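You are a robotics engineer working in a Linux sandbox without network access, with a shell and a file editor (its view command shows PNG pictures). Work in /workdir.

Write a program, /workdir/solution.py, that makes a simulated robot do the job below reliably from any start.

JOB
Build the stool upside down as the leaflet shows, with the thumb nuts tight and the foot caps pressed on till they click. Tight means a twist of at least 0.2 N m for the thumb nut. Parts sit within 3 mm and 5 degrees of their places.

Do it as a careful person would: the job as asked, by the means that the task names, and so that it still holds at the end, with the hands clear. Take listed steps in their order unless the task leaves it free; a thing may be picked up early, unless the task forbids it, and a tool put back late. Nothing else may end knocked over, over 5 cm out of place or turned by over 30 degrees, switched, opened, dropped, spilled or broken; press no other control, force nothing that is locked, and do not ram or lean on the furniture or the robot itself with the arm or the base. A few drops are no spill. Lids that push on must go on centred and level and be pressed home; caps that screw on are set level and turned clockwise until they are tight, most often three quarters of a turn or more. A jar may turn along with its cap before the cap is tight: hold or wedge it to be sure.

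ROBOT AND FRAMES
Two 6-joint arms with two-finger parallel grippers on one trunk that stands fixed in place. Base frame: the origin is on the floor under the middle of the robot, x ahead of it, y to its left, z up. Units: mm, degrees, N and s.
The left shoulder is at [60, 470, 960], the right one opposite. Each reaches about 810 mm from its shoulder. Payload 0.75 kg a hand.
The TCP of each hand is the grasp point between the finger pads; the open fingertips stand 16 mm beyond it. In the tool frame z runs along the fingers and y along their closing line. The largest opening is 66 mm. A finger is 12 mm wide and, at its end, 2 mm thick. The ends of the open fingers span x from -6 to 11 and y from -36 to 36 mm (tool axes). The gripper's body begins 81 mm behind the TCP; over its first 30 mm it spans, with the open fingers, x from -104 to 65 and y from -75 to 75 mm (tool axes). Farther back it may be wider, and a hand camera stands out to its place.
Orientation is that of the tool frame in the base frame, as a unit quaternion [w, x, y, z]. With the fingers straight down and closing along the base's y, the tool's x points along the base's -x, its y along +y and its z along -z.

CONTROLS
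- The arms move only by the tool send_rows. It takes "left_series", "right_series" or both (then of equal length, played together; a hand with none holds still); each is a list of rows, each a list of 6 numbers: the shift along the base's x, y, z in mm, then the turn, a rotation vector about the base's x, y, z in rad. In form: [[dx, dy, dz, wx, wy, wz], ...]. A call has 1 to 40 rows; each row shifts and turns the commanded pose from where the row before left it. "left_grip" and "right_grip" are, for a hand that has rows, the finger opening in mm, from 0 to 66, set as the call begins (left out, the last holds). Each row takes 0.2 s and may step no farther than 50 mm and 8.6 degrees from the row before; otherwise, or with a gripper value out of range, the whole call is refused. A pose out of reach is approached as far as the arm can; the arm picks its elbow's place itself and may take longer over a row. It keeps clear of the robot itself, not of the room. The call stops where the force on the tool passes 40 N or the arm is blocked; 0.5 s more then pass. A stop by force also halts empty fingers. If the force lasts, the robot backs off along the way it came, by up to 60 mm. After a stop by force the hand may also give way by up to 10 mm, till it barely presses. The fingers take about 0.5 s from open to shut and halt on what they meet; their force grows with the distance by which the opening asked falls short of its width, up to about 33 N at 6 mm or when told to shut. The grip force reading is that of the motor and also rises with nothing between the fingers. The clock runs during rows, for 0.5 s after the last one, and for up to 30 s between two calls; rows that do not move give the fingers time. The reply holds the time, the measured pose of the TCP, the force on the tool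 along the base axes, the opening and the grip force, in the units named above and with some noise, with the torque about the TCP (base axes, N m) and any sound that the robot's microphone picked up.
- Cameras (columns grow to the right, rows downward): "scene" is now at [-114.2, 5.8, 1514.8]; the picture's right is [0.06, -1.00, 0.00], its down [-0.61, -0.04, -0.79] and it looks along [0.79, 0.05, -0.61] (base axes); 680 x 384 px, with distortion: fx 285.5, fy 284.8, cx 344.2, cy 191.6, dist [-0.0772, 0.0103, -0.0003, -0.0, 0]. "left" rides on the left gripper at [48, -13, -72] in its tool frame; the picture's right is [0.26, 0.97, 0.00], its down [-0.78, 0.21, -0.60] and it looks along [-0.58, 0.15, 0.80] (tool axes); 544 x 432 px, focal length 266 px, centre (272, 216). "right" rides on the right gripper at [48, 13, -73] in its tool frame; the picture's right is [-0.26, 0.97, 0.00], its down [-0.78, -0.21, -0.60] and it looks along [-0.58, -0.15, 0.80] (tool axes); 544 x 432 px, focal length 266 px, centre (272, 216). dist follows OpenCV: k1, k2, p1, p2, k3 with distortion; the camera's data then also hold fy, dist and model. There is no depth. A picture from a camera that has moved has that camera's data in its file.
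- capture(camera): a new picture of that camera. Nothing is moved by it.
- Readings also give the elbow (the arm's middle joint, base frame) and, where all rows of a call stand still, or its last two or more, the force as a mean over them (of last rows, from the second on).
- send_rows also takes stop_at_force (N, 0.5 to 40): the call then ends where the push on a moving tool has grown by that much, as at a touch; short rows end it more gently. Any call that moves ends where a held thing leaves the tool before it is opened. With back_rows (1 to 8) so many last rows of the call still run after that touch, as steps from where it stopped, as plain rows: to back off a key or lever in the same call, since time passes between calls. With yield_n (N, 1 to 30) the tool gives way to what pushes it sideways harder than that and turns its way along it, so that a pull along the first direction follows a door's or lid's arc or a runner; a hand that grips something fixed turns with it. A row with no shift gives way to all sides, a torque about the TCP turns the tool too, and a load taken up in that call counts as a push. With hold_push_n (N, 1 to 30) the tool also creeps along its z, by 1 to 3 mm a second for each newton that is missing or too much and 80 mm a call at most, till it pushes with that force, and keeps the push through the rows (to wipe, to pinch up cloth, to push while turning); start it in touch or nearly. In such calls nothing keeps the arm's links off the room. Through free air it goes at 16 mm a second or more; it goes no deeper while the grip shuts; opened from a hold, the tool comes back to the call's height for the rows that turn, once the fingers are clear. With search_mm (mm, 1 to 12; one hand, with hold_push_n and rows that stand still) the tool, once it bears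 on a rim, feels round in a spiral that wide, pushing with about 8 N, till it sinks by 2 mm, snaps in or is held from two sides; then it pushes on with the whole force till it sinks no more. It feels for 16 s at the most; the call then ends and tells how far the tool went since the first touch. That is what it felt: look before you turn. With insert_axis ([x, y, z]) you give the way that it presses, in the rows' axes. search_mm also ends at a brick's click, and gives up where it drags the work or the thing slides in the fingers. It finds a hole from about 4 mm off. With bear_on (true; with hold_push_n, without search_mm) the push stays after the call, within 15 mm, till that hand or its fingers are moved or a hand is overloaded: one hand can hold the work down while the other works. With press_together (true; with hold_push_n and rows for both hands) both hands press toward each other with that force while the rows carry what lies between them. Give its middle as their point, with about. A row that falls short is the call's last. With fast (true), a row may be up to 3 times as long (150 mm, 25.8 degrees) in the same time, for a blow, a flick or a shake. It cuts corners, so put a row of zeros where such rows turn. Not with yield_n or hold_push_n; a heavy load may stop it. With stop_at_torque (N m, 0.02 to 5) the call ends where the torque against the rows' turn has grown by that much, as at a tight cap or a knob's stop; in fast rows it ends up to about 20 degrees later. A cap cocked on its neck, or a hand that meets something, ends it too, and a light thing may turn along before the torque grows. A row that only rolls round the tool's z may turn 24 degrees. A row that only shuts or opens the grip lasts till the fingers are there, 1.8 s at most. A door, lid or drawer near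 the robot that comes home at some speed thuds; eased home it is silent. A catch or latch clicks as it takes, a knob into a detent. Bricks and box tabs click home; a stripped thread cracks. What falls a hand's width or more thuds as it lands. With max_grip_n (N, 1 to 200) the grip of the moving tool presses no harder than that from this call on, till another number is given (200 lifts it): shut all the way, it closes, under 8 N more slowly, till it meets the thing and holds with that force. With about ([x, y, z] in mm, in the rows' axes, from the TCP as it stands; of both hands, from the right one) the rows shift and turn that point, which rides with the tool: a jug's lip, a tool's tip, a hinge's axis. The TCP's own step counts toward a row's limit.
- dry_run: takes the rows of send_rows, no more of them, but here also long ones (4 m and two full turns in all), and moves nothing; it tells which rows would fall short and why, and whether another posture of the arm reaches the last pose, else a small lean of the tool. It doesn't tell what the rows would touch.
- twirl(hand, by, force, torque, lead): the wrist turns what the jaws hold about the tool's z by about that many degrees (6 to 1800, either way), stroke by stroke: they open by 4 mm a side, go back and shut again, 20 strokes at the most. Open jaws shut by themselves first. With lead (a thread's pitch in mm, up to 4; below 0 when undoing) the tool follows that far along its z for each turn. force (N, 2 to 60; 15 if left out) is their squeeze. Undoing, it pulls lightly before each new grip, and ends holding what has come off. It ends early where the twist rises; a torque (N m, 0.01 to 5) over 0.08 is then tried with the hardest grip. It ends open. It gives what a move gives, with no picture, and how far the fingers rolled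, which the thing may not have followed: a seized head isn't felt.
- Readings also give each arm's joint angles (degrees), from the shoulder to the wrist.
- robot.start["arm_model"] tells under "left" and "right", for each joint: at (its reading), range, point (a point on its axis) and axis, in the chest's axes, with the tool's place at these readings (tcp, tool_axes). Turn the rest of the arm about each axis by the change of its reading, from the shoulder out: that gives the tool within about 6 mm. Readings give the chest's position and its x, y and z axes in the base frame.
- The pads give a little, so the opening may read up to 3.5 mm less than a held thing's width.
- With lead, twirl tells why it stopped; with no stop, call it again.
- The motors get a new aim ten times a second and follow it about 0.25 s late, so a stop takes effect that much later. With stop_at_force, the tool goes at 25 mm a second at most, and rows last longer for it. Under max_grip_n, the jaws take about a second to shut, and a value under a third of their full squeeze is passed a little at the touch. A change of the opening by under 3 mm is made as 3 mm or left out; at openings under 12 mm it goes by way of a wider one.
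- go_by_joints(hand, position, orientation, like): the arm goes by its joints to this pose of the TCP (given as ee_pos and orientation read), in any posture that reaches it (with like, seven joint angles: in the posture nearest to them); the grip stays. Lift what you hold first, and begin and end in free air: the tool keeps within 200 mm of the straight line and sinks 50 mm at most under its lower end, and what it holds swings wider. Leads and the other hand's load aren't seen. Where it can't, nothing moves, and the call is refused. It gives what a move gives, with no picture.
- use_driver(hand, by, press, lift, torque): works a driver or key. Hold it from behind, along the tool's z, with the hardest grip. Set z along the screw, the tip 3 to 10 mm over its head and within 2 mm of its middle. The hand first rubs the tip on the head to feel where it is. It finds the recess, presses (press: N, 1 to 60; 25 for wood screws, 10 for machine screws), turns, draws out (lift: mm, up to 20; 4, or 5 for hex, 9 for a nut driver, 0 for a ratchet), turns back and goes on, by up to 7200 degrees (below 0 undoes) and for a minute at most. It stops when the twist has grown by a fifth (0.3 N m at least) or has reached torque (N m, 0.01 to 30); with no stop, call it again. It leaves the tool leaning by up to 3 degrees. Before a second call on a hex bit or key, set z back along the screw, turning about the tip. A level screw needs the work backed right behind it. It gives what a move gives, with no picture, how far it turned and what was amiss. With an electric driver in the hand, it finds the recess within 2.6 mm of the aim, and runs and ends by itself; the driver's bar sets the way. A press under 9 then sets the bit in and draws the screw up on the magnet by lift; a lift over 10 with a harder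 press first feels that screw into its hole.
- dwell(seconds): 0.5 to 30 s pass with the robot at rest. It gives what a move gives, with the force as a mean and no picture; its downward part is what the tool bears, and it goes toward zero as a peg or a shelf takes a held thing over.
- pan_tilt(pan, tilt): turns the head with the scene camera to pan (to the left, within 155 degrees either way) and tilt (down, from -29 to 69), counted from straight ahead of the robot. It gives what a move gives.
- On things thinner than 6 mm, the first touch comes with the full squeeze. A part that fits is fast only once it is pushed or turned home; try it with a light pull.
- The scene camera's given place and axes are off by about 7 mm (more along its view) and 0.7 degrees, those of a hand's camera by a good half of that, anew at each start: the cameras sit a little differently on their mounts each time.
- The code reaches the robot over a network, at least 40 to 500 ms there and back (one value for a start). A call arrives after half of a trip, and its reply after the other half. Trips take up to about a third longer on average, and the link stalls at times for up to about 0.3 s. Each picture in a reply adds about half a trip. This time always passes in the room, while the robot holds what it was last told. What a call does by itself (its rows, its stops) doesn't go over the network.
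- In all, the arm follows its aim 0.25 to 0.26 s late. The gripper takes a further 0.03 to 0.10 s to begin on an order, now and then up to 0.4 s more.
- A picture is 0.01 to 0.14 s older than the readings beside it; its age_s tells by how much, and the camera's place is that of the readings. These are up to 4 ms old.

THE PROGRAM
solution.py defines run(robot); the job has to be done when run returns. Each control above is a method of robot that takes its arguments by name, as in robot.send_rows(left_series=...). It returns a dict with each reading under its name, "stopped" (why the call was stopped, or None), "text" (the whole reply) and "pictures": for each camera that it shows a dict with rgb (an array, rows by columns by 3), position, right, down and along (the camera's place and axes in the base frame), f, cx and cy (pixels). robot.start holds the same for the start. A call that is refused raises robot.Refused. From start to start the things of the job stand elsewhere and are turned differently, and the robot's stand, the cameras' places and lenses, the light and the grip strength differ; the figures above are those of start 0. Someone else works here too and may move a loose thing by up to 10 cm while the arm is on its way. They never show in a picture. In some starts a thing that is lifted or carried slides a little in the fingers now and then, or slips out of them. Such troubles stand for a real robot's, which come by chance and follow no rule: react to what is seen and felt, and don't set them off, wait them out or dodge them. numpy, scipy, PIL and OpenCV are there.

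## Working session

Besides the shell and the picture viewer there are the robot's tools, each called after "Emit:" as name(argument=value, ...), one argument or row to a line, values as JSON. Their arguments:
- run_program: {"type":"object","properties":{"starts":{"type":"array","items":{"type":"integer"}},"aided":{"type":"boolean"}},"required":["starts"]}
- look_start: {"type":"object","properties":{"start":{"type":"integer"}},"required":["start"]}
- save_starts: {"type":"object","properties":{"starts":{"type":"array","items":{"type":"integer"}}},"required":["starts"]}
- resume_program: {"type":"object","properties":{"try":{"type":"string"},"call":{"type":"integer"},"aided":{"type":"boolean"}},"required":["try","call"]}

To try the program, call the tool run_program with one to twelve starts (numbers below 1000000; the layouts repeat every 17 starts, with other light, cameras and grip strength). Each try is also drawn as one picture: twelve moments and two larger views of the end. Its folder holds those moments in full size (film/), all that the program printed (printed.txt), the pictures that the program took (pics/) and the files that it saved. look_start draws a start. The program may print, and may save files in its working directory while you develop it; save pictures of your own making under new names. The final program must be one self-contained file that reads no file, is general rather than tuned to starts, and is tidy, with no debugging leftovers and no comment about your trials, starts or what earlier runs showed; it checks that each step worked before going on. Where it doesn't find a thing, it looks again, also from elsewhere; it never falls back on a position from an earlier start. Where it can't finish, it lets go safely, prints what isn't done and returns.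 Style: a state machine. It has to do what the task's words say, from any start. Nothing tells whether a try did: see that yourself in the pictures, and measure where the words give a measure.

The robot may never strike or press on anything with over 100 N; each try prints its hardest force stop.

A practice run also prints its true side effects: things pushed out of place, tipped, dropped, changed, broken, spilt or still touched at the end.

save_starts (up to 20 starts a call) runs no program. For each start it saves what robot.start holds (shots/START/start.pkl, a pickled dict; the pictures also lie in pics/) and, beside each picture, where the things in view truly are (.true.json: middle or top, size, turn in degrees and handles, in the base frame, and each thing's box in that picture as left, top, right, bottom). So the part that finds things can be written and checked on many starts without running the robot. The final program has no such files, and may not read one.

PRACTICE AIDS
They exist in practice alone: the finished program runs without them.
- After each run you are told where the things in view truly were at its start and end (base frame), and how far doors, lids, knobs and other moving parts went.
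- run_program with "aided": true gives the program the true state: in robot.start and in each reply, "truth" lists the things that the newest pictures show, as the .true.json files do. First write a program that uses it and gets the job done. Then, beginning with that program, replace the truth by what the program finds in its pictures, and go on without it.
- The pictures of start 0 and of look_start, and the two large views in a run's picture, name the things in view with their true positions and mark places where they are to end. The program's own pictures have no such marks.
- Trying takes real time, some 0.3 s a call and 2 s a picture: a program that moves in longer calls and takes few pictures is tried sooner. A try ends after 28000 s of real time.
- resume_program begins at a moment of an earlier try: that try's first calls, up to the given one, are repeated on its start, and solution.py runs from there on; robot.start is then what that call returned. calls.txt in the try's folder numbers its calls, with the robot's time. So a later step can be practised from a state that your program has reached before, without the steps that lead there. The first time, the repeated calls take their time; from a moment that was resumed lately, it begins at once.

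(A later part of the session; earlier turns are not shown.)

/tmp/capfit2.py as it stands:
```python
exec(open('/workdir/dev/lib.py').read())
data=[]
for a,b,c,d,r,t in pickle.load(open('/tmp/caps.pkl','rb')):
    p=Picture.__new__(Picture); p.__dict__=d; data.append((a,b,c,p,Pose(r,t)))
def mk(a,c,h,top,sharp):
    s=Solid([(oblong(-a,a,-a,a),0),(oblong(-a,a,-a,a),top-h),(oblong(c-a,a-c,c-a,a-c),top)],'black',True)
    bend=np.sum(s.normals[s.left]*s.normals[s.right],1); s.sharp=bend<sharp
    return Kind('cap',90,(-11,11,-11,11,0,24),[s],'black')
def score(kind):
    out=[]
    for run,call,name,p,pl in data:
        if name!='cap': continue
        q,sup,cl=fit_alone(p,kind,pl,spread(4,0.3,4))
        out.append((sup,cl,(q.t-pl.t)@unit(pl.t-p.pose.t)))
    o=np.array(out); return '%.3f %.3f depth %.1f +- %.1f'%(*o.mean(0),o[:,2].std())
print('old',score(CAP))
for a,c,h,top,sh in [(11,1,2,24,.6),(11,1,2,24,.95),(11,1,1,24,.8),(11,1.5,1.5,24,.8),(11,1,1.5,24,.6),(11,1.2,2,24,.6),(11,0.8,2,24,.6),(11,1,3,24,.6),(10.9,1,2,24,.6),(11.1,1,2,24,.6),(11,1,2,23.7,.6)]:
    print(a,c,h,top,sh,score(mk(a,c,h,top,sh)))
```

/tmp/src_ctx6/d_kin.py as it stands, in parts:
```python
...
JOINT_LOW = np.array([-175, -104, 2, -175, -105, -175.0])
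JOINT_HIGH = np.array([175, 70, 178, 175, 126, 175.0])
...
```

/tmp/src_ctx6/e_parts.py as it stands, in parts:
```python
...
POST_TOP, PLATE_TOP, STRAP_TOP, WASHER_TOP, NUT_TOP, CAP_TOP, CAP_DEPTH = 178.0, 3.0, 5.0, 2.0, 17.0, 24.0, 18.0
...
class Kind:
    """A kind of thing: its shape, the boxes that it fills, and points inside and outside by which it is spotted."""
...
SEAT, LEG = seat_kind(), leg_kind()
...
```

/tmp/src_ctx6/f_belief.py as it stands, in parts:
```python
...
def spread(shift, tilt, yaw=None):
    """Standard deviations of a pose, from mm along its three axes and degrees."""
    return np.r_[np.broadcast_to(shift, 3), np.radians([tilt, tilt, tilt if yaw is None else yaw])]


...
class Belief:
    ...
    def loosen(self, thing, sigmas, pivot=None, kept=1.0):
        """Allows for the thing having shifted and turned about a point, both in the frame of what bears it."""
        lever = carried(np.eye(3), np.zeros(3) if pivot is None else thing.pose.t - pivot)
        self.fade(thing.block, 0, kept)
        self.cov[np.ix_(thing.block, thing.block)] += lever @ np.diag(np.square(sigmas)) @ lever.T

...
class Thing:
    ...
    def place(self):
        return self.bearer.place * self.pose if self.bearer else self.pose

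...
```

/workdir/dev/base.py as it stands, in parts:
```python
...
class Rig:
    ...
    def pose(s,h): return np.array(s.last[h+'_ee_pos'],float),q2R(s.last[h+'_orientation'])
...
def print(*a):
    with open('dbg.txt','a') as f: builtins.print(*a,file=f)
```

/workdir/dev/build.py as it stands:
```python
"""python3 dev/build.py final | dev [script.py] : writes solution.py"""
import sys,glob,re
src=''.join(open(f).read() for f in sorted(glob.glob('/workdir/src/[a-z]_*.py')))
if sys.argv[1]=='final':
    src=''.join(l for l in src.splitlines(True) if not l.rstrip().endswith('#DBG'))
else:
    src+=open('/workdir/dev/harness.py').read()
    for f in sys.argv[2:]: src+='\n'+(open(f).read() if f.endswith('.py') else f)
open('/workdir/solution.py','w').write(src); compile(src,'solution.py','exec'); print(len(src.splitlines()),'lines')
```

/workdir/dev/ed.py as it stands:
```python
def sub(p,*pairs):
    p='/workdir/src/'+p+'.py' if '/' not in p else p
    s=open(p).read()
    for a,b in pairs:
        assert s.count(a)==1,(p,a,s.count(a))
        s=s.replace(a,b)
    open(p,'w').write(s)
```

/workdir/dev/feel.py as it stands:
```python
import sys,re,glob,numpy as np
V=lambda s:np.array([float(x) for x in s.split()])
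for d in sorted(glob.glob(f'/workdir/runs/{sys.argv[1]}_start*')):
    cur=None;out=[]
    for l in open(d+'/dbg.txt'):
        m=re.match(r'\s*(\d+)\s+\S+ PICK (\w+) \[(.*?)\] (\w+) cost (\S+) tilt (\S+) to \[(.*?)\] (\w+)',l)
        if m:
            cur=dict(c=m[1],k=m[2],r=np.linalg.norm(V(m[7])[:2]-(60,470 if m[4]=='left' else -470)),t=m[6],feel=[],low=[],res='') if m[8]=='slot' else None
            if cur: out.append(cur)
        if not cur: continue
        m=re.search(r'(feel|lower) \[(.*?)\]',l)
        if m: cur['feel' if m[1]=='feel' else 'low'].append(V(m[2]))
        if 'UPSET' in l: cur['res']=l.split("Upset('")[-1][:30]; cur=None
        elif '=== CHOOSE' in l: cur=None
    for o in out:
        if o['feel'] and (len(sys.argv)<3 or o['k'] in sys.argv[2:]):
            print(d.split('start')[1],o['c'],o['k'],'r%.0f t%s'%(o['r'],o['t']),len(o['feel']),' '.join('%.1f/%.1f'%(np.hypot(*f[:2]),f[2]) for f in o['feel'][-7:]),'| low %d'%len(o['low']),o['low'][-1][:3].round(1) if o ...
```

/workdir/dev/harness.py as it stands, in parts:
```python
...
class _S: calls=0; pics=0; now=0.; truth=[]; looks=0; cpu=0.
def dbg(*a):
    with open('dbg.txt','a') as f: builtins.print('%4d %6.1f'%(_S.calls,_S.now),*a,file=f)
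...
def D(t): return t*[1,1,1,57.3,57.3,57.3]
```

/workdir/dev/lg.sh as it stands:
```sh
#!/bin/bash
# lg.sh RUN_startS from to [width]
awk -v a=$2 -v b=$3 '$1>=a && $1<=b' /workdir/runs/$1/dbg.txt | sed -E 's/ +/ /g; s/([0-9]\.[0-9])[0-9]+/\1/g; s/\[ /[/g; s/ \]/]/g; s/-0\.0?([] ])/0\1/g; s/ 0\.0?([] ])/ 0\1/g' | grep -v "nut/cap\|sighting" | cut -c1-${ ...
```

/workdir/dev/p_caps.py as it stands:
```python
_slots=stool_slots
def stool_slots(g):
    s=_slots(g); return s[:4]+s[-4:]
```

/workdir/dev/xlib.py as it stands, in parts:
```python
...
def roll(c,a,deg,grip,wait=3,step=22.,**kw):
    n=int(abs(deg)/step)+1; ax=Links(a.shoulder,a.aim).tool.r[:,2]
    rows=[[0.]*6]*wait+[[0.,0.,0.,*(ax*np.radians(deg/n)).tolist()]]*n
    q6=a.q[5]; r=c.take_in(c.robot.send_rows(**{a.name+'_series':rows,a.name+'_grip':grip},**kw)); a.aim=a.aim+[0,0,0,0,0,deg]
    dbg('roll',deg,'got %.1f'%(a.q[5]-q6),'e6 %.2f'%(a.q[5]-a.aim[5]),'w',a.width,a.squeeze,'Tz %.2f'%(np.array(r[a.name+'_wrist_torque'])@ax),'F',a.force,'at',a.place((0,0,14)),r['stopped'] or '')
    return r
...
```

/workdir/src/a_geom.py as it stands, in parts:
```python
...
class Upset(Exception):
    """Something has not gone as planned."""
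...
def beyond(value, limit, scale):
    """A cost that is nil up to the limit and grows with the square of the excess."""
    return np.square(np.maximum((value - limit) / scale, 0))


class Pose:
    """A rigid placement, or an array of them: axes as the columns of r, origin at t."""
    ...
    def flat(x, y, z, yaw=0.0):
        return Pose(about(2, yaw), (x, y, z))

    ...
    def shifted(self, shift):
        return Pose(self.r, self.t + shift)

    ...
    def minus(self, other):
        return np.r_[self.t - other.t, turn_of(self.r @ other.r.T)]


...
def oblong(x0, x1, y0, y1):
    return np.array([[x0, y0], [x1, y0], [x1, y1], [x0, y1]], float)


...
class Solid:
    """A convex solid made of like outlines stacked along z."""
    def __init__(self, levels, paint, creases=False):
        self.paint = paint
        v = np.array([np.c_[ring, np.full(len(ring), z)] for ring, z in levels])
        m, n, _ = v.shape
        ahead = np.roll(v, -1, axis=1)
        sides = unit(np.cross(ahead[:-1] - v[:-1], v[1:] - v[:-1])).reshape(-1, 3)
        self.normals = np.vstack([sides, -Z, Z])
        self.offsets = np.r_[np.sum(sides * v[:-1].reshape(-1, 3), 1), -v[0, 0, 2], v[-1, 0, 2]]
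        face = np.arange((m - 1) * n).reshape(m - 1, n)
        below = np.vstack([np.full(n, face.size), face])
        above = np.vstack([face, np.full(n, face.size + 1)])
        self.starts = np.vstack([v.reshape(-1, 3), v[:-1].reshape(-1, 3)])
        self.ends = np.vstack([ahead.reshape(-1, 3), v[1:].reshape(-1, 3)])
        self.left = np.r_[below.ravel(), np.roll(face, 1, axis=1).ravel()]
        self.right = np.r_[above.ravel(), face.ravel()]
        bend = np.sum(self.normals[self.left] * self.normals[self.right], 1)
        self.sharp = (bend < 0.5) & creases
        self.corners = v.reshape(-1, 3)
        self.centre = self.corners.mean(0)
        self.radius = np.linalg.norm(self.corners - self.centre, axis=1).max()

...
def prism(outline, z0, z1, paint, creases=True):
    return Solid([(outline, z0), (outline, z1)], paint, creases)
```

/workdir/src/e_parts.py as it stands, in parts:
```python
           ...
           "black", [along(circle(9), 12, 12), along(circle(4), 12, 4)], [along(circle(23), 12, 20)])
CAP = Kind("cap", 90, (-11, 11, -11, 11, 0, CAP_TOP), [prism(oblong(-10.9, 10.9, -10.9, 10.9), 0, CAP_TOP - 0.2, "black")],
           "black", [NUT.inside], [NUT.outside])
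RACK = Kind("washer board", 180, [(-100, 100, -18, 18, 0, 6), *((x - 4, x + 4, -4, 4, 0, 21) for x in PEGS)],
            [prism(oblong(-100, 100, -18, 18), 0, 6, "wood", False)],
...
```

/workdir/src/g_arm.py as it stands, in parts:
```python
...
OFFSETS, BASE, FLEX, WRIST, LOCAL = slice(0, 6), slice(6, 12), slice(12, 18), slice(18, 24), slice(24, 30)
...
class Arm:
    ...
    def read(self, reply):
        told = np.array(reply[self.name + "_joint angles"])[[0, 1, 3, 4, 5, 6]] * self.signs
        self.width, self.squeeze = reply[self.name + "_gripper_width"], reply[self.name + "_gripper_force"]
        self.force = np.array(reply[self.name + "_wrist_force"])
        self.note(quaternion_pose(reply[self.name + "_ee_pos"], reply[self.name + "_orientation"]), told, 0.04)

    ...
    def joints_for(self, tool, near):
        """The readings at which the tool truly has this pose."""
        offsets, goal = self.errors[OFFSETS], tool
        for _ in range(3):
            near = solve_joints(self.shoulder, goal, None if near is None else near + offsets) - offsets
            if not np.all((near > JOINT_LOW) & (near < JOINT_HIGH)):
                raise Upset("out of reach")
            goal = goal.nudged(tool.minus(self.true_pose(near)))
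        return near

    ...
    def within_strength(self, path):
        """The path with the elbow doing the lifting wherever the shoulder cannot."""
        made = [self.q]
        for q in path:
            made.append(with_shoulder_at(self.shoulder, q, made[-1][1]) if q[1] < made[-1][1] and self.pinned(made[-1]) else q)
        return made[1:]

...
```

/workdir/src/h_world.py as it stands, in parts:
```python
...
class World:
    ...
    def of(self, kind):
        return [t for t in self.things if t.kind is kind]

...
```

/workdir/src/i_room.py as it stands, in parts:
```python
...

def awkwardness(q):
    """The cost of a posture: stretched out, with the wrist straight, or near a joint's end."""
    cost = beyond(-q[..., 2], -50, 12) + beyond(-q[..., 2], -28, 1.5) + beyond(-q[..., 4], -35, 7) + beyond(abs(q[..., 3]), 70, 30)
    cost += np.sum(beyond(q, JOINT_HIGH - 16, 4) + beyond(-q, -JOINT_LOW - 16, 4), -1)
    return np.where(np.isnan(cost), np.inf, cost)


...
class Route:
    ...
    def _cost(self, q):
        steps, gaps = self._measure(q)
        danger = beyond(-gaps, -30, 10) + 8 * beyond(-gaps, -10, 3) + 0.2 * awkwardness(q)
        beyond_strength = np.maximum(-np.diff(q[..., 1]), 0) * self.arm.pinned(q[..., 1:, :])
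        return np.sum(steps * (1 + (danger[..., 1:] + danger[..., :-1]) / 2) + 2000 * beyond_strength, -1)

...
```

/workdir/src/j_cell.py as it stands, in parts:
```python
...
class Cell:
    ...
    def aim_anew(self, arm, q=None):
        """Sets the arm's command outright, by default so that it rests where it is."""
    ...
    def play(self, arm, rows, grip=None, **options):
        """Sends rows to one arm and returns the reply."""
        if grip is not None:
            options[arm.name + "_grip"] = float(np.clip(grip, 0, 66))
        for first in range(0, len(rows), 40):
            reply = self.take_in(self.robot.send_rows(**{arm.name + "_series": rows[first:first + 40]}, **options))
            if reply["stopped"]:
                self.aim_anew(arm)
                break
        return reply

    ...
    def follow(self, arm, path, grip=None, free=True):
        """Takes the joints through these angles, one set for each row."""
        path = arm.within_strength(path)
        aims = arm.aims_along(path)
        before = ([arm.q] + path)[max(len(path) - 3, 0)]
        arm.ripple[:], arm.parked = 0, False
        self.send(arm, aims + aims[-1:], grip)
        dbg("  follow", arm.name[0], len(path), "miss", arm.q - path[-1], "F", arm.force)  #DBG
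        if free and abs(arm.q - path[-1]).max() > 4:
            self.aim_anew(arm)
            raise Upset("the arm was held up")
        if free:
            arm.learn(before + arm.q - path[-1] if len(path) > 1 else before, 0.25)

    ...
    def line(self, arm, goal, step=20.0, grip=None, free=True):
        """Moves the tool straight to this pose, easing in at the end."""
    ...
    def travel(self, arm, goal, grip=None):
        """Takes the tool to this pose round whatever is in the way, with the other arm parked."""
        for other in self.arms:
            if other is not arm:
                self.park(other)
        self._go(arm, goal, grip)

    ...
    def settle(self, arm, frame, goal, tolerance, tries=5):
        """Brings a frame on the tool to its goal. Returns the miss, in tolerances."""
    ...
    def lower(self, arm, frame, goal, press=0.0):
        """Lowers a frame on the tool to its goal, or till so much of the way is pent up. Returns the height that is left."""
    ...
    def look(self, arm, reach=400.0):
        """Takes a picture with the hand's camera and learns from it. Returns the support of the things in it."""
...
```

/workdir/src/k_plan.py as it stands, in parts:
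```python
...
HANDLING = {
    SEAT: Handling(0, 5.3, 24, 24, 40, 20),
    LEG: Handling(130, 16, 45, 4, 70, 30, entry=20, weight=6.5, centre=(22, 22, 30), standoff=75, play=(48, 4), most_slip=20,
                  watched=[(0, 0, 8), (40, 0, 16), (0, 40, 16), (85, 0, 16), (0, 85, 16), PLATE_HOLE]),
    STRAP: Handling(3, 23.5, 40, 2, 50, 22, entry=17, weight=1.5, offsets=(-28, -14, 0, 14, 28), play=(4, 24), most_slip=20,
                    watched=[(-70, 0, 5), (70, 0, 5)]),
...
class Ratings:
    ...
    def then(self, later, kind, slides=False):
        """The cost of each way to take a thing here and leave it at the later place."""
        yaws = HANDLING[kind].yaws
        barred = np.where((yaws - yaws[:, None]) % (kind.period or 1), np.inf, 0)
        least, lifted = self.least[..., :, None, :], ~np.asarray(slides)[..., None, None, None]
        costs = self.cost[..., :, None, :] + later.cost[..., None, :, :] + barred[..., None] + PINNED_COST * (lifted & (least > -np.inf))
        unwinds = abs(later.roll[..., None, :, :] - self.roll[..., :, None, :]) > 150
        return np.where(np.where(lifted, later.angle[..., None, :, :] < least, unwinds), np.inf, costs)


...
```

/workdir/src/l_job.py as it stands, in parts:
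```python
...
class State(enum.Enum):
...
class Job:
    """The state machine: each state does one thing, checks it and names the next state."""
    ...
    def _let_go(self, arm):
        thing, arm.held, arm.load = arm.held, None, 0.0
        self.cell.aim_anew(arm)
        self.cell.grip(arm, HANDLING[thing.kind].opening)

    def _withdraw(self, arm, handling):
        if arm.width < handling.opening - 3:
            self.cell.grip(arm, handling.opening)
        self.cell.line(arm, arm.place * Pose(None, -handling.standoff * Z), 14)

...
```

View /tmp/m.png

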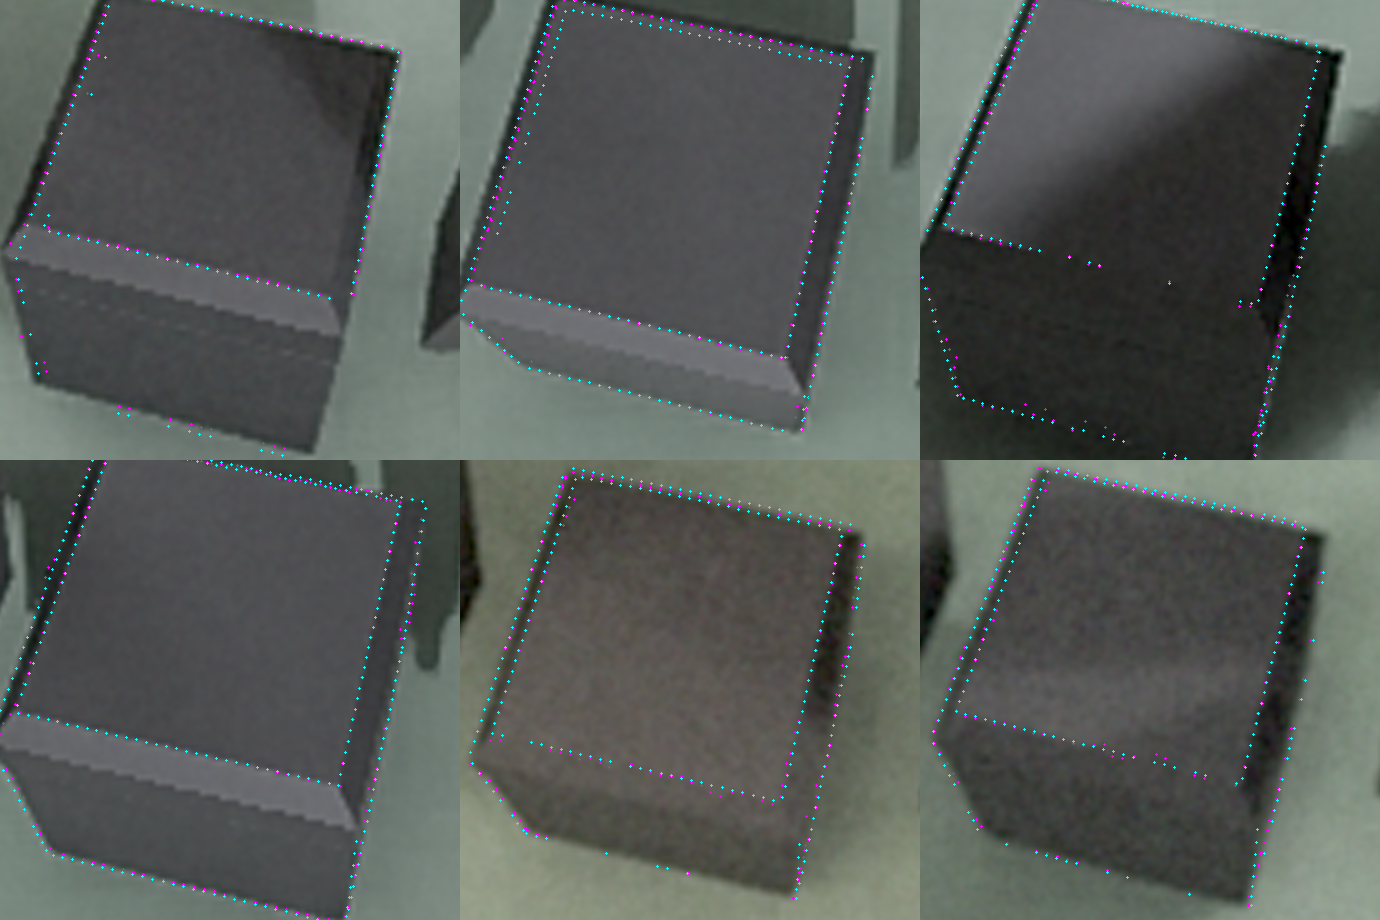

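```bash
cd /workdir; python3 - <<'E'
s=open('/tmp/capfit2.py').read()
s=s[:s.index("print('old'")]
s+='''
data=[d for d in data if d[0] in('025_start3','025_start0')]
for a,c,h in [(11,c,h) for c in (1.2,1.4,1.6) for h in (1.5,2,2.4,2.8)]+[(10.9,1.3,2.2),(11.1,1.5,2.2)]:
    print(a,c,h,score(mk(a,c,h,24,.97)))
'''
exec(s)
E
```

```text
11 1.2 1.5 0.613 0.304 depth -0.2 +- 1.3
11 1.2 2 0.649 0.298 depth -0.3 +- 1.2
11 1.2 2.4 0.650 0.305 depth -0.5 +- 1.3
11 1.2 2.8 0.677 0.322 depth -0.6 +- 1.5
11 1.4 1.5 0.677 0.351 depth -0.2 +- 1.7
11 1.4 2 0.682 0.376 depth -0.5 +- 1.3
11 1.4 2.4 0.680 0.382 depth -0.8 +- 1.3
11 1.4 2.8 0.659 0.353 depth -1.0 +- 1.3
11 1.6 1.5 0.668 0.355 depth -0.8 +- 2.1
11 1.6 2 0.693 0.395 depth -1.1 +- 1.8
11 1.6 2.4 0.683 0.375 depth -1.1 +- 1.5
11 1.6 2.8 0.669 0.347 depth -1.2 +- 1.1
10.9 1.3 2.2 0.675 0.353 depth -1.2 +- 1.2
11.1 1.5 2.2 0.679 0.392 depth -0.1 +- 1.4
```

```bash
cd /workdir; dev/lg.sh 025_start5 280 316 150 | grep -v "nudge" | head -50
```

```text
 280 432.0 follow l 3 miss [0 0 0.1 0.1 -0.2 0] F [1.4 -0.2 2.1]
 281 432.0 look l [0.0 0 0.1 0 0 0] cap 0.6 cap 0.4 cap 0.3
 282 433.8 gripped cap 21.0 32.8 [-0.2 -0.1 -0.7 0 -0.2 0]
 283 436.0 follow l 7 miss [0 -0.1 0.2 0 -0.3 0] F [-0.6 -0.5 -3.3]
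 284 436.0 look l [0.0 0 0.1 0 0.0 0] seat 1.0 cap 0.7 cap 0.5 cap 0.5 | held 0.7 [-0.7 0.1 0.7 -0.6 -2.1 -0.7]
 284 436.0 === FIT cpu 35 21:43:51
 284 436.0 route l to [321.8 225.7 991.9] q [-41. 2. 101. -2. 77. -40.] length 338 least gap 21.6
 285 441.4 follow l 11 miss [0 -0.4 0.6 0.1 -0.3 -0.3] F [-3.3 2.8 -2.2]
 286 441.4 look l [0.3 0.2 0.3 0 0.1 0] seat 0.6 leg 0.6 leg 0.5 stra 0.7 cap 0.8 cap 0.4 | held 0.7 [-0.1 0.1 0.3 -0.2 0 0.1]
 287 443.4 follow l 4 miss [0 -0.2 0.3 0 0 0] F [0. -0.3 1.7]
 288 443.4 look l [-0.1 0 0.1 0 0.0 0] seat 0.7 leg 0.6 leg 0.5 stra 0.6 cap 0.8 cap 0.4 cap 0.5 | held 0.8 [0 0 0.2 -0.1 0 0.0]
 289 443.4 found again cap [313.5 453.5 738.1] -> cap [314.2 453.1 738.0] 4 0.3 0.9 0.5
 289 443.4 look l [0.0 0 0.0 0 0.0 0] seat 0.6 leg 0.6 leg 0.5 stra 0.7 cap 0.7 cap 0.5 cap 0.4 | held 0.7 [0 0 0.1 0 0 0.0]
 289 443.4 feel [-0.9 1.2 7.1 0.2 0 -0.2] pent [-0.5 0 -0.5]
 290 445.1 feel [-0.6 0.7 4.1 0.2 0.1 -0.2] pent [-0.2 -0.3 -0.4]
 291 446.2 feel [0.1 -0.4 2.7 0.1 0 -0.1] pent [-0.1 -0.1 -0.4]
 292 447.2 feel [0.3 -0.8 0.8 0 -0.1 -0.1] pent [-0.4 0.5 -5.1]
 293 448.2 feel [0.2 -0.8 0.8 0 -0.1 -0.1] pent [0.3 0.4 -2.1]
 294 449.2 feel [0.3 -0.8 0.8 0 -0.1 -0.1] pent [0 1.3 -2.3]
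 295 450.2 feel [0.3 -0.7 0.8 0 -0.1 -0.3] pent [-0.3 2.0 -1.9]
 296 451.2 feel [0.3 -0.7 0.8 0 -0.1 -0.3] pent [-1.2 2.4 -2.8]
 297 452.2 feel [0.4 -0.6 0.8 0 -0.2 -0.3] pent [-1.1 2.8 -2.7]
 298 453.2 feel [0.4 -0.1 0.7 0 -0.1 -0.3] pent [0.0 1.5 -0.2]
 299 454.2 feel [0.5 -0.6 0.7 0 0 0] pent [-0.1 0.1 -3.4]
 300 455.2 feel [0.5 -0.7 0.7 0.1 0 0] pent [-0.2 0 -1.7]
 301 456.2 feel [0.6 -0.8 0.7 0.1 0 0] pent [0 1.0 -1.2]
 302 457.3 feel [0.6 -0.8 0.6 0.1 0 -0.1] pent [-1.1 2.2 -2.0]
 303 458.3 feel [0.5 -0.6 0.6 0.1 0 -0.1] pent [-3.0 2.5 -3.5]
 304 459.3 feel [0.5 -0.5 0.7 0.1 0 -0.1] pent [-3.1 2.1 -3.3]
 305 460.3 feel [0.1 -0.2 0.6 0.2 0 -0.2] pent [-0.4 1.2 -0.3]
 306 461.3 feel [0.6 -0.6 0.6 0 -0.2 -0.2] pent [-1.6 1.2 -4.5]
 307 462.3 feel [0.6 -0.6 0.6 0 -0.3 0] pent [-1.0 -0.6 -0.7]
 308 463.3 feel [0.0 -0.6 0.7 0 -0.2 0] pent [-0.9 -0.2 -0.7]
 309 464.3 feel [-0.5 -0.3 0.8 0.1 -0.1 -0.2] pent [-0.2 0 -1.0]
 310 465.3 feel [-0.4 -0.3 0.8 0.1 0 -0.2] pent [0.4 0.1 -1.0]
 311 466.3 feel [0.7 -0.7 0.7 0 -0.2 -0.1] pent [-0.2 0.9 -5.6]
 312 467.4 feel [0.9 -0.9 0.7 -0.1 -0.2 -0.1] pent [0 1.4 -5.6]
 313 468.4 feel [0.4 -0.1 0.6 0 -0.1 -0.3] pent [0.7 0.8 -0.2]
 314 469.4 feel [0.9 -0.7 0.5 -0.2 -0.1 -0.1] pent [-0.8 0.7 -4.6]
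 315 470.4 feel [1.1 -0.9 0.3 -0.1 -0.2 0] pent [-0.7 -0.3 -1.9]
 316 471.4 feel [1.1 -0.9 0.3 -0.1 -0.2 -0.3] pent [-0.7 1.3 -1.9]
```

```bash
cd /workdir; python3 dev/feel.py 025 leg | grep . | cut -c1-170; dev/lg.sh 025_start3 146 163 150 | cut -c1-150
```

```text
0 123 leg r543 t5 4 0.9/6.1 1.3/1.6 1.3/-0.8 1.3/-6.6 | low 4 [0.4 0.4 1. ] 
0 169 leg r598 t25 3 2.4/8.9 0.5/10.2 1.7/-7.6 | low 5 [ 0.8 -1.6  1.3] 
0 215 leg r377 t0 5 0.7/7.0 1.4/4.7 1.8/1.3 0.4/1.6 0.2/-3.7 | low 6 [ 1.2  1.3 -0.1] 
0 268 leg r702 t50 5 1.5/5.5 0.8/1.5 1.5/0.9 1.4/-0.8 2.9/-11.5 | low 5 [ 0.5 -0.3 -0.6] 
1 23 leg r553 t5 4 1.9/7.0 0.8/5.7 0.3/5.4 1.4/-6.1 | low 14 [ 3.1 -0.9  0.4] 
1 62 leg r346 t25 4 1.6/7.7 0.4/4.5 0.2/-2.1 0.7/-4.3 | low 4 [1.4 0.7 0.7] 
1 106 leg r496 t15 6 2.6/3.5 1.1/1.9 0.7/1.4 0.6/1.1 1.0/-2.5 0.1/-5.7 | low 7 [-0.2  2.8 -0.7] 
1 155 leg r648 t35 5 1.7/6.5 0.8/6.4 2.2/2.2 2.9/-1.0 7.2/-4.3 | low 8 [-5.5  9.1 14.3] the leg does not sit right')
2 103 leg r441 t25 8 3.9/5.1 3.3/6.3 1.9/5.5 1.2/5.0 0.8/4.8 0.1/3.4 0.8/-3.4 | low 7 [-0.1 -1.6  0.1] 
2 156 leg r471 t25 4 1.2/6.0 0.9/2.9 0.3/2.7 0.5/-4.8 | low 4 [ 1.8 -0.1  1.2] 
2 196 leg r655 t45 6 2.7/6.2 0.8/4.3 1.2/3.7 2.7/1.1 1.5/-0.9 1.2/-4.2 | low 8 [ 3.3 -0.1 -1.4] 
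3 23 leg r447 t0 3 1.5/6.0 0.2/3.5 0.6/-3.8 | low 5 [1.1 2.2 1. ] 
3 48 leg r578 t15 5 1.4/6.8 2.7/1.1 2.2/-0.3 1.4/-0.7 1.3/-3.1 | low 5 [ 1.6 -2.7  0.5] 
3 105 leg r631 t25 31 1.4/-2.1 1.4/-2.1 1.1/-2.2 1.2/-2.0 2.9/-2.7 2.3/-2.5 1.9/-3.2 | low 6 [ 7.3 -0.4 13.1] the leg does not sit right')
3 186 leg r632 t35 28 1.3/-1.1 1.0/-1.3 1.0/-1.3 0.7/-1.4 0.4/-1.6 0.3/-1.6 4.5/-4.9 | low 2 [ 3.1 -3.3 14.3] the leg does not sit right')
3 246 leg r632 t25 5 1.2/9.4 2.2/4.3 2.0/0.7 1.1/-0.7 0.9/-5.6 | low 14 [ 3.6 -1.1 -1.3] 
3 284 leg r400 t25 2 0.5/5.5 1.1/-4.9 | low 5 [ 1.3  1.5 -1.6] 
5 23 leg r569 t15 14 1.3/-0.6 0.6/-0.4 0.6/-0.3 0.5/-0.3 0.7/-0.2 1.0/-0.1 0.5/-4.9 | low 5 [ 1.2 -1.   0.2] 
5 60 leg r361 t15 16 0.9/-1.4 0.7/-2.6 0.6/-2.5 0.7/-2.2 1.0/-2.1 0.9/-2.2 1.4/-4.9 | low 14 [1.7 0.5 2.3] 
5 125 leg r515 t15 4 1.5/4.1 1.5/2.9 0.5/2.6 1.0/-5.2 | low 4 [ 0.6  1.4 -0.3] 
5 214 leg r678 t45 3 1.7/4.4 1.3/4.1 2.1/-5.0 | low 4 [ 2.  -0.2  0.4] 
9 40 leg r448 t15 8 1.5/2.6 1.9/1.7 1.6/1.0 1.3/-0.1 0.9/-0.1 0.5/-1.9 1.4/-4.3 | low 5 [0.7 1.4 0.9] 
9 89 leg r653 t30 3 1.4/4.6 0.5/1.7 2.0/-8.5 | low 5 [ 3.  -0.1 -0. ] 
9 137 leg r471 t30 8 1.3/4.0 0.8/3.4 0.8/2.1 0.7/0.8 0.1/-1.6 1.4/-2.1 0.7/-2.9 | low 6 [ 1.9 -1.1  1.1] 
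9 196 leg r651 t50 5 2.4/3.8 1.4/3.7 1.3/3.6 2.1/-0.2 2.4/-8.9 | low 5 [ 0.  -1.   1.2] 
 146 222.1 nudge [-1.3 0.1 -1.9 0 0. 0] by [-0.6 0.7 -1.3] exp [-1.4 0.1 -0.9 -0.1 0.1 0.1] got [-0.3 0 0 0 0.0 0]
 146 222.1 feel [1.0 -0.1 -2.1 -0.1 -0.3 -1.1] pent [-6.7 5.3 -1.0]
 147 223.2 nudge [-1.0 0.1 -1.8 0 0. 0] by [2.1 3.1 -6.7] exp [-1.0 0.2 -1.8 -0.1 0.1 0] got [-0.4 1.1 0.1 0 -0.1 0.2]
 147 223.2 feel [0.6 1.0 -1.9 -0.1 -0.4 -0.9] pent [-5.9 5.3 -1.7]
 148 224.2 nudge [-1.0 -1.7 -1.2 0 0. 0] by [0.9 -4.9 2.8] exp [-0.9 -1.6 -1.6 -0.1 0.2 0.1] got [1.0 1.2 -0.7 0.2 -0.3 0.3]
 148 224.2 feel [1.6 2.3 -2.7 0 -0.8 -0.5] pent [-4.0 1.4 -0.3]
 149 225.2 nudge [-1.6 -2.3 -1.2 0 0. 0] by [3.4 -2.4 1.7] exp [-1.7 -2.3 -0.6 -0.3 0.3 0.3] got [-0.6 -0.2 0.2 0.2 0.2 -0.1]
 149 225.2 feel [1.0 2.1 -2.4 0.2 -0.5 -0.7] pent [-4.1 -2.4 -1.]
 150 226.3 nudge [-1.0 -2.1 -1.5 0 0. 0] by [-0.4 -4.0 2.4] exp [-0.9 -2.0 -2.0 -0.2 0.2 0] got [0.5 -0.9 -0.7 0.2 0.1 -0.2]
 150 226.3 feel [1.5 1.1 -3.1 0.5 -0.4 -0.9] pent [-3.5 -3.3 -1.0]
 150 226.3 lower [1.5 1.1 16.3 0.5 -0.4 -0.9] pent [-3.5 -3.3 -1.0] F [7.5 6.6 -0.3]
 151 227.4 nudge [-1.5 -1.1 -7. 0 0. 0] by [0.7 -1.4 -8.4] exp [-1.5 -1.1 -6.7 -0.1 0.1 0.2] got [1.7 -1.2 -1.3 0.4 -0.4 0]
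 151 227.4 lower [3.3 -0.1 14.9 0.9 -0.8 -0.9] pent [-3.6 -3.5 -1.1] F [5.8 5.3 0.6]
 152 228.4 nudge [-3.3 0.1 -7. 0 0. 0] by [-3.1 1.2 -6.8] exp [-3.2 0 -6.7 -0.1 0.3 0] got [2.1 -0.5 -1.3 0.2 -0.5 -0.2]
 152 228.4 lower [5.4 -0.6 13.5 1.1 -1.4 -1.2] pent [-5.5 -1.1 -1.1] F [7.7 4.3 4.7]
 153 229.4 nudge [-5.4 0.6 -7. 0 0. 0] by [-1.1 4.1 -1.5] exp [-5.4 0.6 -6.6 -0.5 0.6 0.2] got [-0.1 0 0 -0.1 -0.1 0]
 153 229.4 lower [5.3 -0.7 13.5 1.0 -1.5 -1.3] pent [-10.5 -0.7 -8.3] F [0. -3.6 -0.7]
 154 230.5 nudge [-5.3 0.7 -7. 0 0. 0] by [-5. -0.1 -3.] exp [-5.3 0.7 -7.1 -0.2 0.4 0] got [1.0 0.1 -0.2 0.2 -0.4 -0.5]
 154 230.5 lower [6.4 -0.6 13.3 1.3 -1.9 -1.8] pent [-11.7 3.2 -4.4] F [8.4 3.6 6.3]
 155 231.5 nudge [-6.4 0.6 -7. 0 0. 0] by [-3.4 2.2 -5.6] exp [-6.3 0.6 -6.7 -0.3 0.5 0] got [0.9 0.2 -0.2 0.1 -0.5 -0.1]
 155 231.5 lower [7.3 -0.3 13.0 1.4 -2.5 -1.9] pent [-15.8 5.2 -9.7] F [8.1 1. 8.3]
 158 236.5 follow r 9 miss [0.2 0 0 0 0 0.1] F [4.2 4.1 -0.6]
 158 236.5 === CHECK cpu 18 21:41:08
 159 236.5 look r [-0.1 0 -0.1 0 0 0] seat 0.7 wash 0.6 leg 0.3 leg 0.7
 159 236.5 CHECK leg 0.3 [0.3 2.9 2.7 0.2 -1.0 -4.4]
 159 236.5 route r to [492.2 -43.3 852.8] q [49. 53. 46. -11. 72. -128.] length 149 least gap 28.9
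 160 239.0 follow r 6 miss [0 -0.4 1.2 -0.1 -0.3 0] F [-4.6 -6.2 -0.9]
 161 239.0 look r [0.1 -0.1 0.2 0 -0.1 0] seat 0.8 leg 0.7 leg 0.7 leg 0.7
 161 239.0 CHECK again leg 0.7 [-3.6 5.5 3.6 4.7 13.2 -3.1]
 161 239.0 route r to [447.7 -42.2 923.0] q [57. 36. 67. -28. 62. -113.] length 106 least gap 32.3
 162 241.3 follow r 5 miss [0.1 -0.2 0.1 -0.1 -0.1 0.5] F [4.2 5.7 0.4]
 163 241.3 look r [0.1 0 -0.4 0 0.1 0] seat 0.8 leg 0.7 leg 0.6 leg 0.8
 163 241.3 CHECK again leg 0.7 [-3.8 5.5 2.5 4.8 14.5 -3.3]
 163 241.3 UPSET CHECK Upset('the leg does not sit right')
 163 241.3 === REGROUP cpu 19 21:41:13
```

```bash
cd /workdir; cp -r src /tmp/src_025; grep -h "out of reach, appr" runs/02[45]_*/dbg.txt | cut -c1-12,60-200 | head; cat dev/ed.py; python3 - <<'E'
exec(open('/workdir/dev/ed.py').read())
sub('a_geom',("(bend < 0.5) & creases","(bend < 0.65) & creases"))
sub('e_parts',('''CAP = Kind("cap", 90, (-11, 11, -11, 11, 0, CAP_TOP), [prism(oblong(-10.9, 10.9, -10.9, 10.9), 0, CAP_TOP - 0.2, "black")],
''','''CAP = Kind("cap", 90, (-11, 11, -11, 11, 0, CAP_TOP),
           [Solid([(oblong(-half, half, -half, half), z) for half, z in ((11, 0), (11, CAP_TOP - 2), (9.5, CAP_TOP))], "black", True)],
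'''))
sub('i_room',('''        danger = beyond(-gaps, -30, 10) + 8 * beyond(-gaps, -10, 3) + 0.2 * awkwardness(q)
''','''        readings = q - self.arm.errors[OFFSETS]
        danger = beyond(-gaps, -30, 10) + 8 * beyond(-gaps, -10, 3) + 0.2 * awkwardness(readings) + 100 * past_ends(readings, 6)
'''),('''def awkwardness(q):''','''def past_ends(q, margin):
    """Whether a joint is nearer to the end of its range than this."""
    return ~np.all((q > JOINT_LOW + margin) & (q < JOINT_HIGH - margin), -1)


def awkwardness(q):'''))
sub('g_arm',("if not np.all((near > JOINT_LOW) & (near < JOINT_HIGH)):","if past_ends(near, 0):"))
sub('j_cell',('''            if reply["stopped"]:
                self.aim_anew(arm)
''','''            if reply["stopped"] or "out of reach" in reply["text"]:
                reply["stopped"] = reply["stopped"] or "out of reach"
                self.aim_anew(arm)
'''),('''        path = arm.within_strength(path)
''','''        path = arm.within_strength(path)
        if past_ends(np.array(path), -1).any():
            raise Upset("out of reach")
'''))
sub('k_plan',('''        unwinds = abs(later.roll[..., None, :, :] - self.roll[..., :, None, :]) > 150
''','''        rolls = self.roll[..., :, None, :], later.roll[..., None, :, :]
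        if kind is LEG:
            costs = costs + (rolls[0] * rolls[1] < 0) * beyond(HANDLING[LEG].tilts, 25, 8)
        unwinds = abs(rolls[1] - rolls[0]) > 150
'''))
E
grep -n "def beyond" -A4 src/a_geom.py
```

```text
 260  426.5 oached as far as the arm can: row 18 (row 18: joint 5 at its end (1 is at the shoulder); short by 6.0 mm and 3.0 degrees)']
 263  429.5 oached as far as the arm can: row 1 (row 1: joint 5 at its end (1 is at the shoulder); short by 8.0 mm and 1.0 degrees)']
 266  432.5 oached as far as the arm can: row 1 (row 1: joint 5 at its end (1 is at the shoulder); short by 6.0 mm and 1.0 degrees)']
 184  280.8 roached as far as the arm can: row 16 (row 16: joint 5 at its end (1 is at the shoulder); short by 6.0 mm and 4.0 degrees)']
 185  281.6 roached as far as the arm can: row 1 (row 1: joint 5 at its end (1 is at the shoulder); short by 21.0 mm and 6.0 degrees)']
def sub(p,*pairs):
    p='/workdir/src/'+p+'.py' if '/' not in p else p
    s=open(p).read()
    for a,b in pairs:
        assert s.count(a)==1,(p,a,s.count(a))
        s=s.replace(a,b)
    open(p,'w').write(s)
57:def beyond(value, limit, scale):
58-    """A cost that is nil up to the limit and grows with the square of the excess."""
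59-    return np.square(np.maximum((value - limit) / scale, 0))
60-
61-
```

```bash
cd /workdir; cat > dev/x8.py <<'E'
def _fit(self):
    cell, move, seat = self.cell, self.move, self.world.seat
    arm, thing, kind, handling = move.arm, move.thing, move.thing.kind, HANDLING[move.thing.kind]
    base = min(self.world.of(LEG), key=lambda leg: np.linalg.norm((leg.place.t - move.goal.t)[:2]))
    local = Pose.flat(0, 0, POST_TOP - CAP_DEPTH, 90 * round((move.goal.yaw - base.place.yaw) / 90))
    self.belief.loosen(base, spread((0.4, 0.4, 0.1), 0.2))
    def goal(height): return (base.place * local).shifted(height * Z)
    cell.travel(arm, goal(handling.entry + 26) * thing.pose.inv)
    for off,force in (((0,0),8),((2,0),8),((-1,-2.5),8),((0,3),8),((-2,1),22)):
        dbg('#### off',off)
        cell.look(arm)
        cell.line(arm, goal(handling.entry + 7).shifted((*off,0)) * thing.pose.inv, 8)
        cell.look(arm)
        cell.settle(arm, thing.pose, goal(handling.entry + 5).shifted((*off,0)), spread((1.5, 1.5, 3), 0.8, 0.6), 3)
        cell.look(arm)
        cell.lower(arm, thing.pose, goal(handling.entry).shifted((*off,0)), 1.5)
        t0=_S.now
        dbg('## before',D(thing.place.minus(goal(0))))
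        r=cell.play(arm,[[0.0]*6]*3,hold_push_n=force,search_mm=4,insert_axis=[0,0,-1])
        dbg('## after',D(thing.place.minus(goal(0))),_S.now-t0,arm.force,r['stopped'])
        cell.look(arm)
        dbg('## seen',D(thing.place.minus(goal(0))))
        cell.aim_anew(arm)
        if force<20: cell.line(arm, Pose(arm.place.r,arm.place.t+(goal(30).t-thing.place.t)*Z), 6, free=False)
    self._let_go(arm); self._withdraw(arm, handling); cell.look(arm)
    return State.GIVE_UP
Job.fit=_fit
E
python3 dev/build.py dev dev/p_caps.py dev/x8.py "RESUME='/workdir/runs/025_start5/states/284.pkl'"; head -5 runs/025_start5/calls.txt; sed -n 284,286p runs/025_start5/calls.txt | cut -c1-120
```

```text
2493 lines
1 1.1 s go_by_joints
2 2.2 s go_by_joints
3 5.2 s send_rows
4 9.4 s send_rows
5 10.6 s pan_tilt
284 436.1 s capture
285 441.4 s send_rows
286 441.4 s capture
```

Emit:
resume_program(
  try="025_start5",
  call=284,
)

```text
start 5: the program ran to its end; ended at 564 s after 66 calls; force stops 0; side effects: st foot0 is still touched; picture: runs/026_start5/film.png
truly, at the start (base frame, mm): stool seat middle [450.0, 100.0, 761.0], turned -90.0 degrees; tie strap middle [401.0, 431.0, 756.0], turned -79.0 degrees; tie strap middle [453.0, 442.0, 756.0], turned -79.0 degrees; gold stool leg middle [574.0, 531.0, 829.0], turned -111.0 degrees; washer middle [323.0, -159.0, 759.0], turned -84.0 degrees; gold stool leg middle [564.0, 378.0, 829.0], turned -163.0 degrees; washer middle [329.0, -209.0, 759.0], turned -84.0 degrees; gold stool leg middle [528.0, -135.0, 829.0], turned -93.0 degrees; washer middle [335.0, -259.0, 759.0], turned -84.0 degrees; gold stool leg middle [749.0, -244.0, 829.0], turned -86.0 degrees; washer middle [340.0, -308.0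, 759.0], turned -84.0 degrees; thumb nut middle [265.0, 37.0, 748.0], turned -70.0 degrees; foot cap middle [336.0, 305.0, 752.0], turned -85.0 degrees; thumb nut middle [269.0, -225.0, 748.0], turned 72.0 degrees; foot cap middle [424.0, 281.0, 752.0], turned 54.0 degrees; thumb nut middle [484.0, -297.0, 748.0], turned 64.0 degrees
truly, at the end (base frame, mm): stool seat middle [451.0, 99.0, 761.0], turned -90.0 degrees; tie strap middle [401.0, 431.0, 756.0], turned -79.0 degrees; tie strap middle [453.0, 442.0, 756.0], turned -79.0 degrees; gold stool leg middle [279.0, 164.0, 843.0], turned -80.0 degrees; washer middle [323.0, -159.0, 759.0], turned -84.0 degrees; gold stool leg middle [535.0, 185.0, 851.0], turned -180.0 degrees; washer middle [329.0, -209.0, 759.0], turned -84.0 degrees; gold stool leg middle [367.0, 14.0, 851.0], turned 0.0 degrees; washer middle [335.0, -259.0, 759.0], turned -84.0 degrees; gold stool leg middle [535.0, 14.0, 851.0], turned 90.0 degrees; washer middle [340.0, -308.0, 759.0], turned -84.0 degrees; thumb nut middle [265.0, 37.0, 748.0], turned -70.0 degrees; foot cap middle [181.0, 188.0, 843.0], turned -171.0 degrees; thumb nut middle [269.0, -225.0, 748.0], turned 72.0 degrees; foot cap middle [424.0, 281.0, 752.0], turned 54.0 degrees; thumb nut middle [484.0, -297.0, 748.0], turned 64.0 degrees
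Not done: cap, cap, cap.
```

```bash
cd /workdir; dev/lg.sh 026_start5 284 400 330 | grep "##\|>>\|look\|UPS" | sed -E 's/look l \[[^]]*\].*held/held/'
```

```text
 285 441.2 #### off (0, 0)
 286 441.2 held 0.8 [0.1 0 -0.8 0.2 1.7 0.1]
 288 443.2 held 0.7 [0.0 0 -0.1 0 0.0 0]
 289 443.2 held 0.7 [0.0 0 0 0 0 0]
 290 445.0 ## before [-0.7 0.9 19.4 -0.1 0 0]
 291 455.9 >> send_rows ['the left tool went since the first touch: [6.0, -1.0, -17.9]', 'heard: snap', 'stopped in row 3 (left hand): it sank and bears again, or is held from two sides; the commanded pose is now the measured one']
 292 456.7 ## after [4.5 -0.2 1.5 -0.1 0.2 0] 11.6 [-0.2 0.1 0.3] stopped in row 3 (left hand): it sank and bears again, or is held from two sides; the commanded pose is now the measured one
 293 456.7 held 0.8 [0 0.1 0 -0.3 0 0.3]
 293 456.7 ## seen [4.6 -0.1 1.7 0.2 0.3 -0.4]
 295 460.3 #### off (2, 0)
 296 460.3 held 0.8 [0 0 0 0.0 -0.3 0]
 298 462.1 held 0.8 [0 0 0.0 0 -0.1 0]
 301 464.6 held 0.8 [0.0 0 0 0 -0.1 0]
 303 467.1 ## before [2.2 -0.2 19.1 -0.2 -0.7 0]
 304 483.9 >> send_rows ['the left tool went since the first touch: [-2.9, -4.1, -4.5]']
 304 483.9 ## after [-0.4 -4.9 14.5 -1.0 -0.9 1.9] 16.7 [-6.3 3.5 6.2] None
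 305 483.9 held 0.7 [-0.5 0 -0.8 0.1 -1.4 -0.2]
 305 483.9 ## seen [0 -4.8 15.4 -1.1 -2.3 2.2]
 307 486.8 #### off (-1, -2.5)
 308 486.8 held 0.8 [0.4 0 -0.4 -0.2 0.5 0]
 310 488.5 held 0.7 [0.1 0 -0.1 -0.1 0.2 0]
 311 488.5 held 0.7 [0.0 0 0 0 0 0.0]
 314 492.6 ## before [-1.7 -2.9 19.3 0.1 0.3 0.2]
 315 509.4 >> send_rows ['the left tool went since the first touch: [1.1, -5.3, -4.6]']
 315 509.4 ## after [-0.4 -8.1 14.4 0 -0.2 0.1] 16.7 [-2.8 3.5 14.4] None
 316 509.4 held 0.6 [-0.4 0 -0.8 0.1 0.1 -0.1]
 316 509.4 ## seen [-0.1 -8.0 15.4 -0.2 0 0.2]
 318 512.4 #### off (0, 3)
 319 512.4 held 0.6 [0.1 0 -0.6 -0.1 -1.0 0]
 321 514.1 held 0.7 [0.0 0 -0.8 0 -1.5 0.1]
 324 516.6 held 0.7 [0.1 0 -0.2 0 -0.1 0.1]
 327 520.1 ## before [0.3 3.5 18.7 -0.2 -1.1 0.1]
 328 525.2 >> send_rows ['the left tool went since the first touch: [-2.6, 1.9, -6.1]', 'stopped in row 3 (left hand): it sank and bears again, or is held from two sides; the commanded pose is now the measured one']
 329 526.0 ## after [-2.0 4.6 13.0 -1.8 -1.9 -0.9] 5.8 [0.7 -1.2 -4.2] stopped in row 3 (left hand): it sank and bears again, or is held from two sides; the commanded pose is now the measured one
 330 526.0 held 0.6 [-0.1 0 -0.1 0.5 -1.3 0]
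 330 526.0 ## seen [-1.6 4.5 13.0 -2.3 -3.2 -1.0]
 332 529.2 #### off (-2, 1)
 333 529.2 held 0.8 [0.1 0 -0.1 0 0.4 0]
 335 531.1 held 0.8 [0.0 0 0 -0.1 0 0.1]
 336 531.1 held 0.8 [0.0 0 0 0 0 0]
 342 538.3 ## before [-0.6 0.4 18.5 -0.6 -0.4 -0.2]
 343 555.1 >> send_rows ['the left tool went since the first touch: [4.3, -3.2, -1.6]']
 343 555.1 ## after [3.4 -2.8 17.0 -0.2 -0.3 2.8] 16.8 [-3.6 6.1 0.5] None
 344 555.1 held 0.7 [0.0 0 0 0.3 -0.3 0]
 344 555.1 ## seen [3.1 -2.7 16.9 -0.5 -0.7 2.8]
 349 560.5 look l [-0.2 0 0.1 0 0.0 0] seat 0.5 leg 0 cap 0 cap 0.6
```

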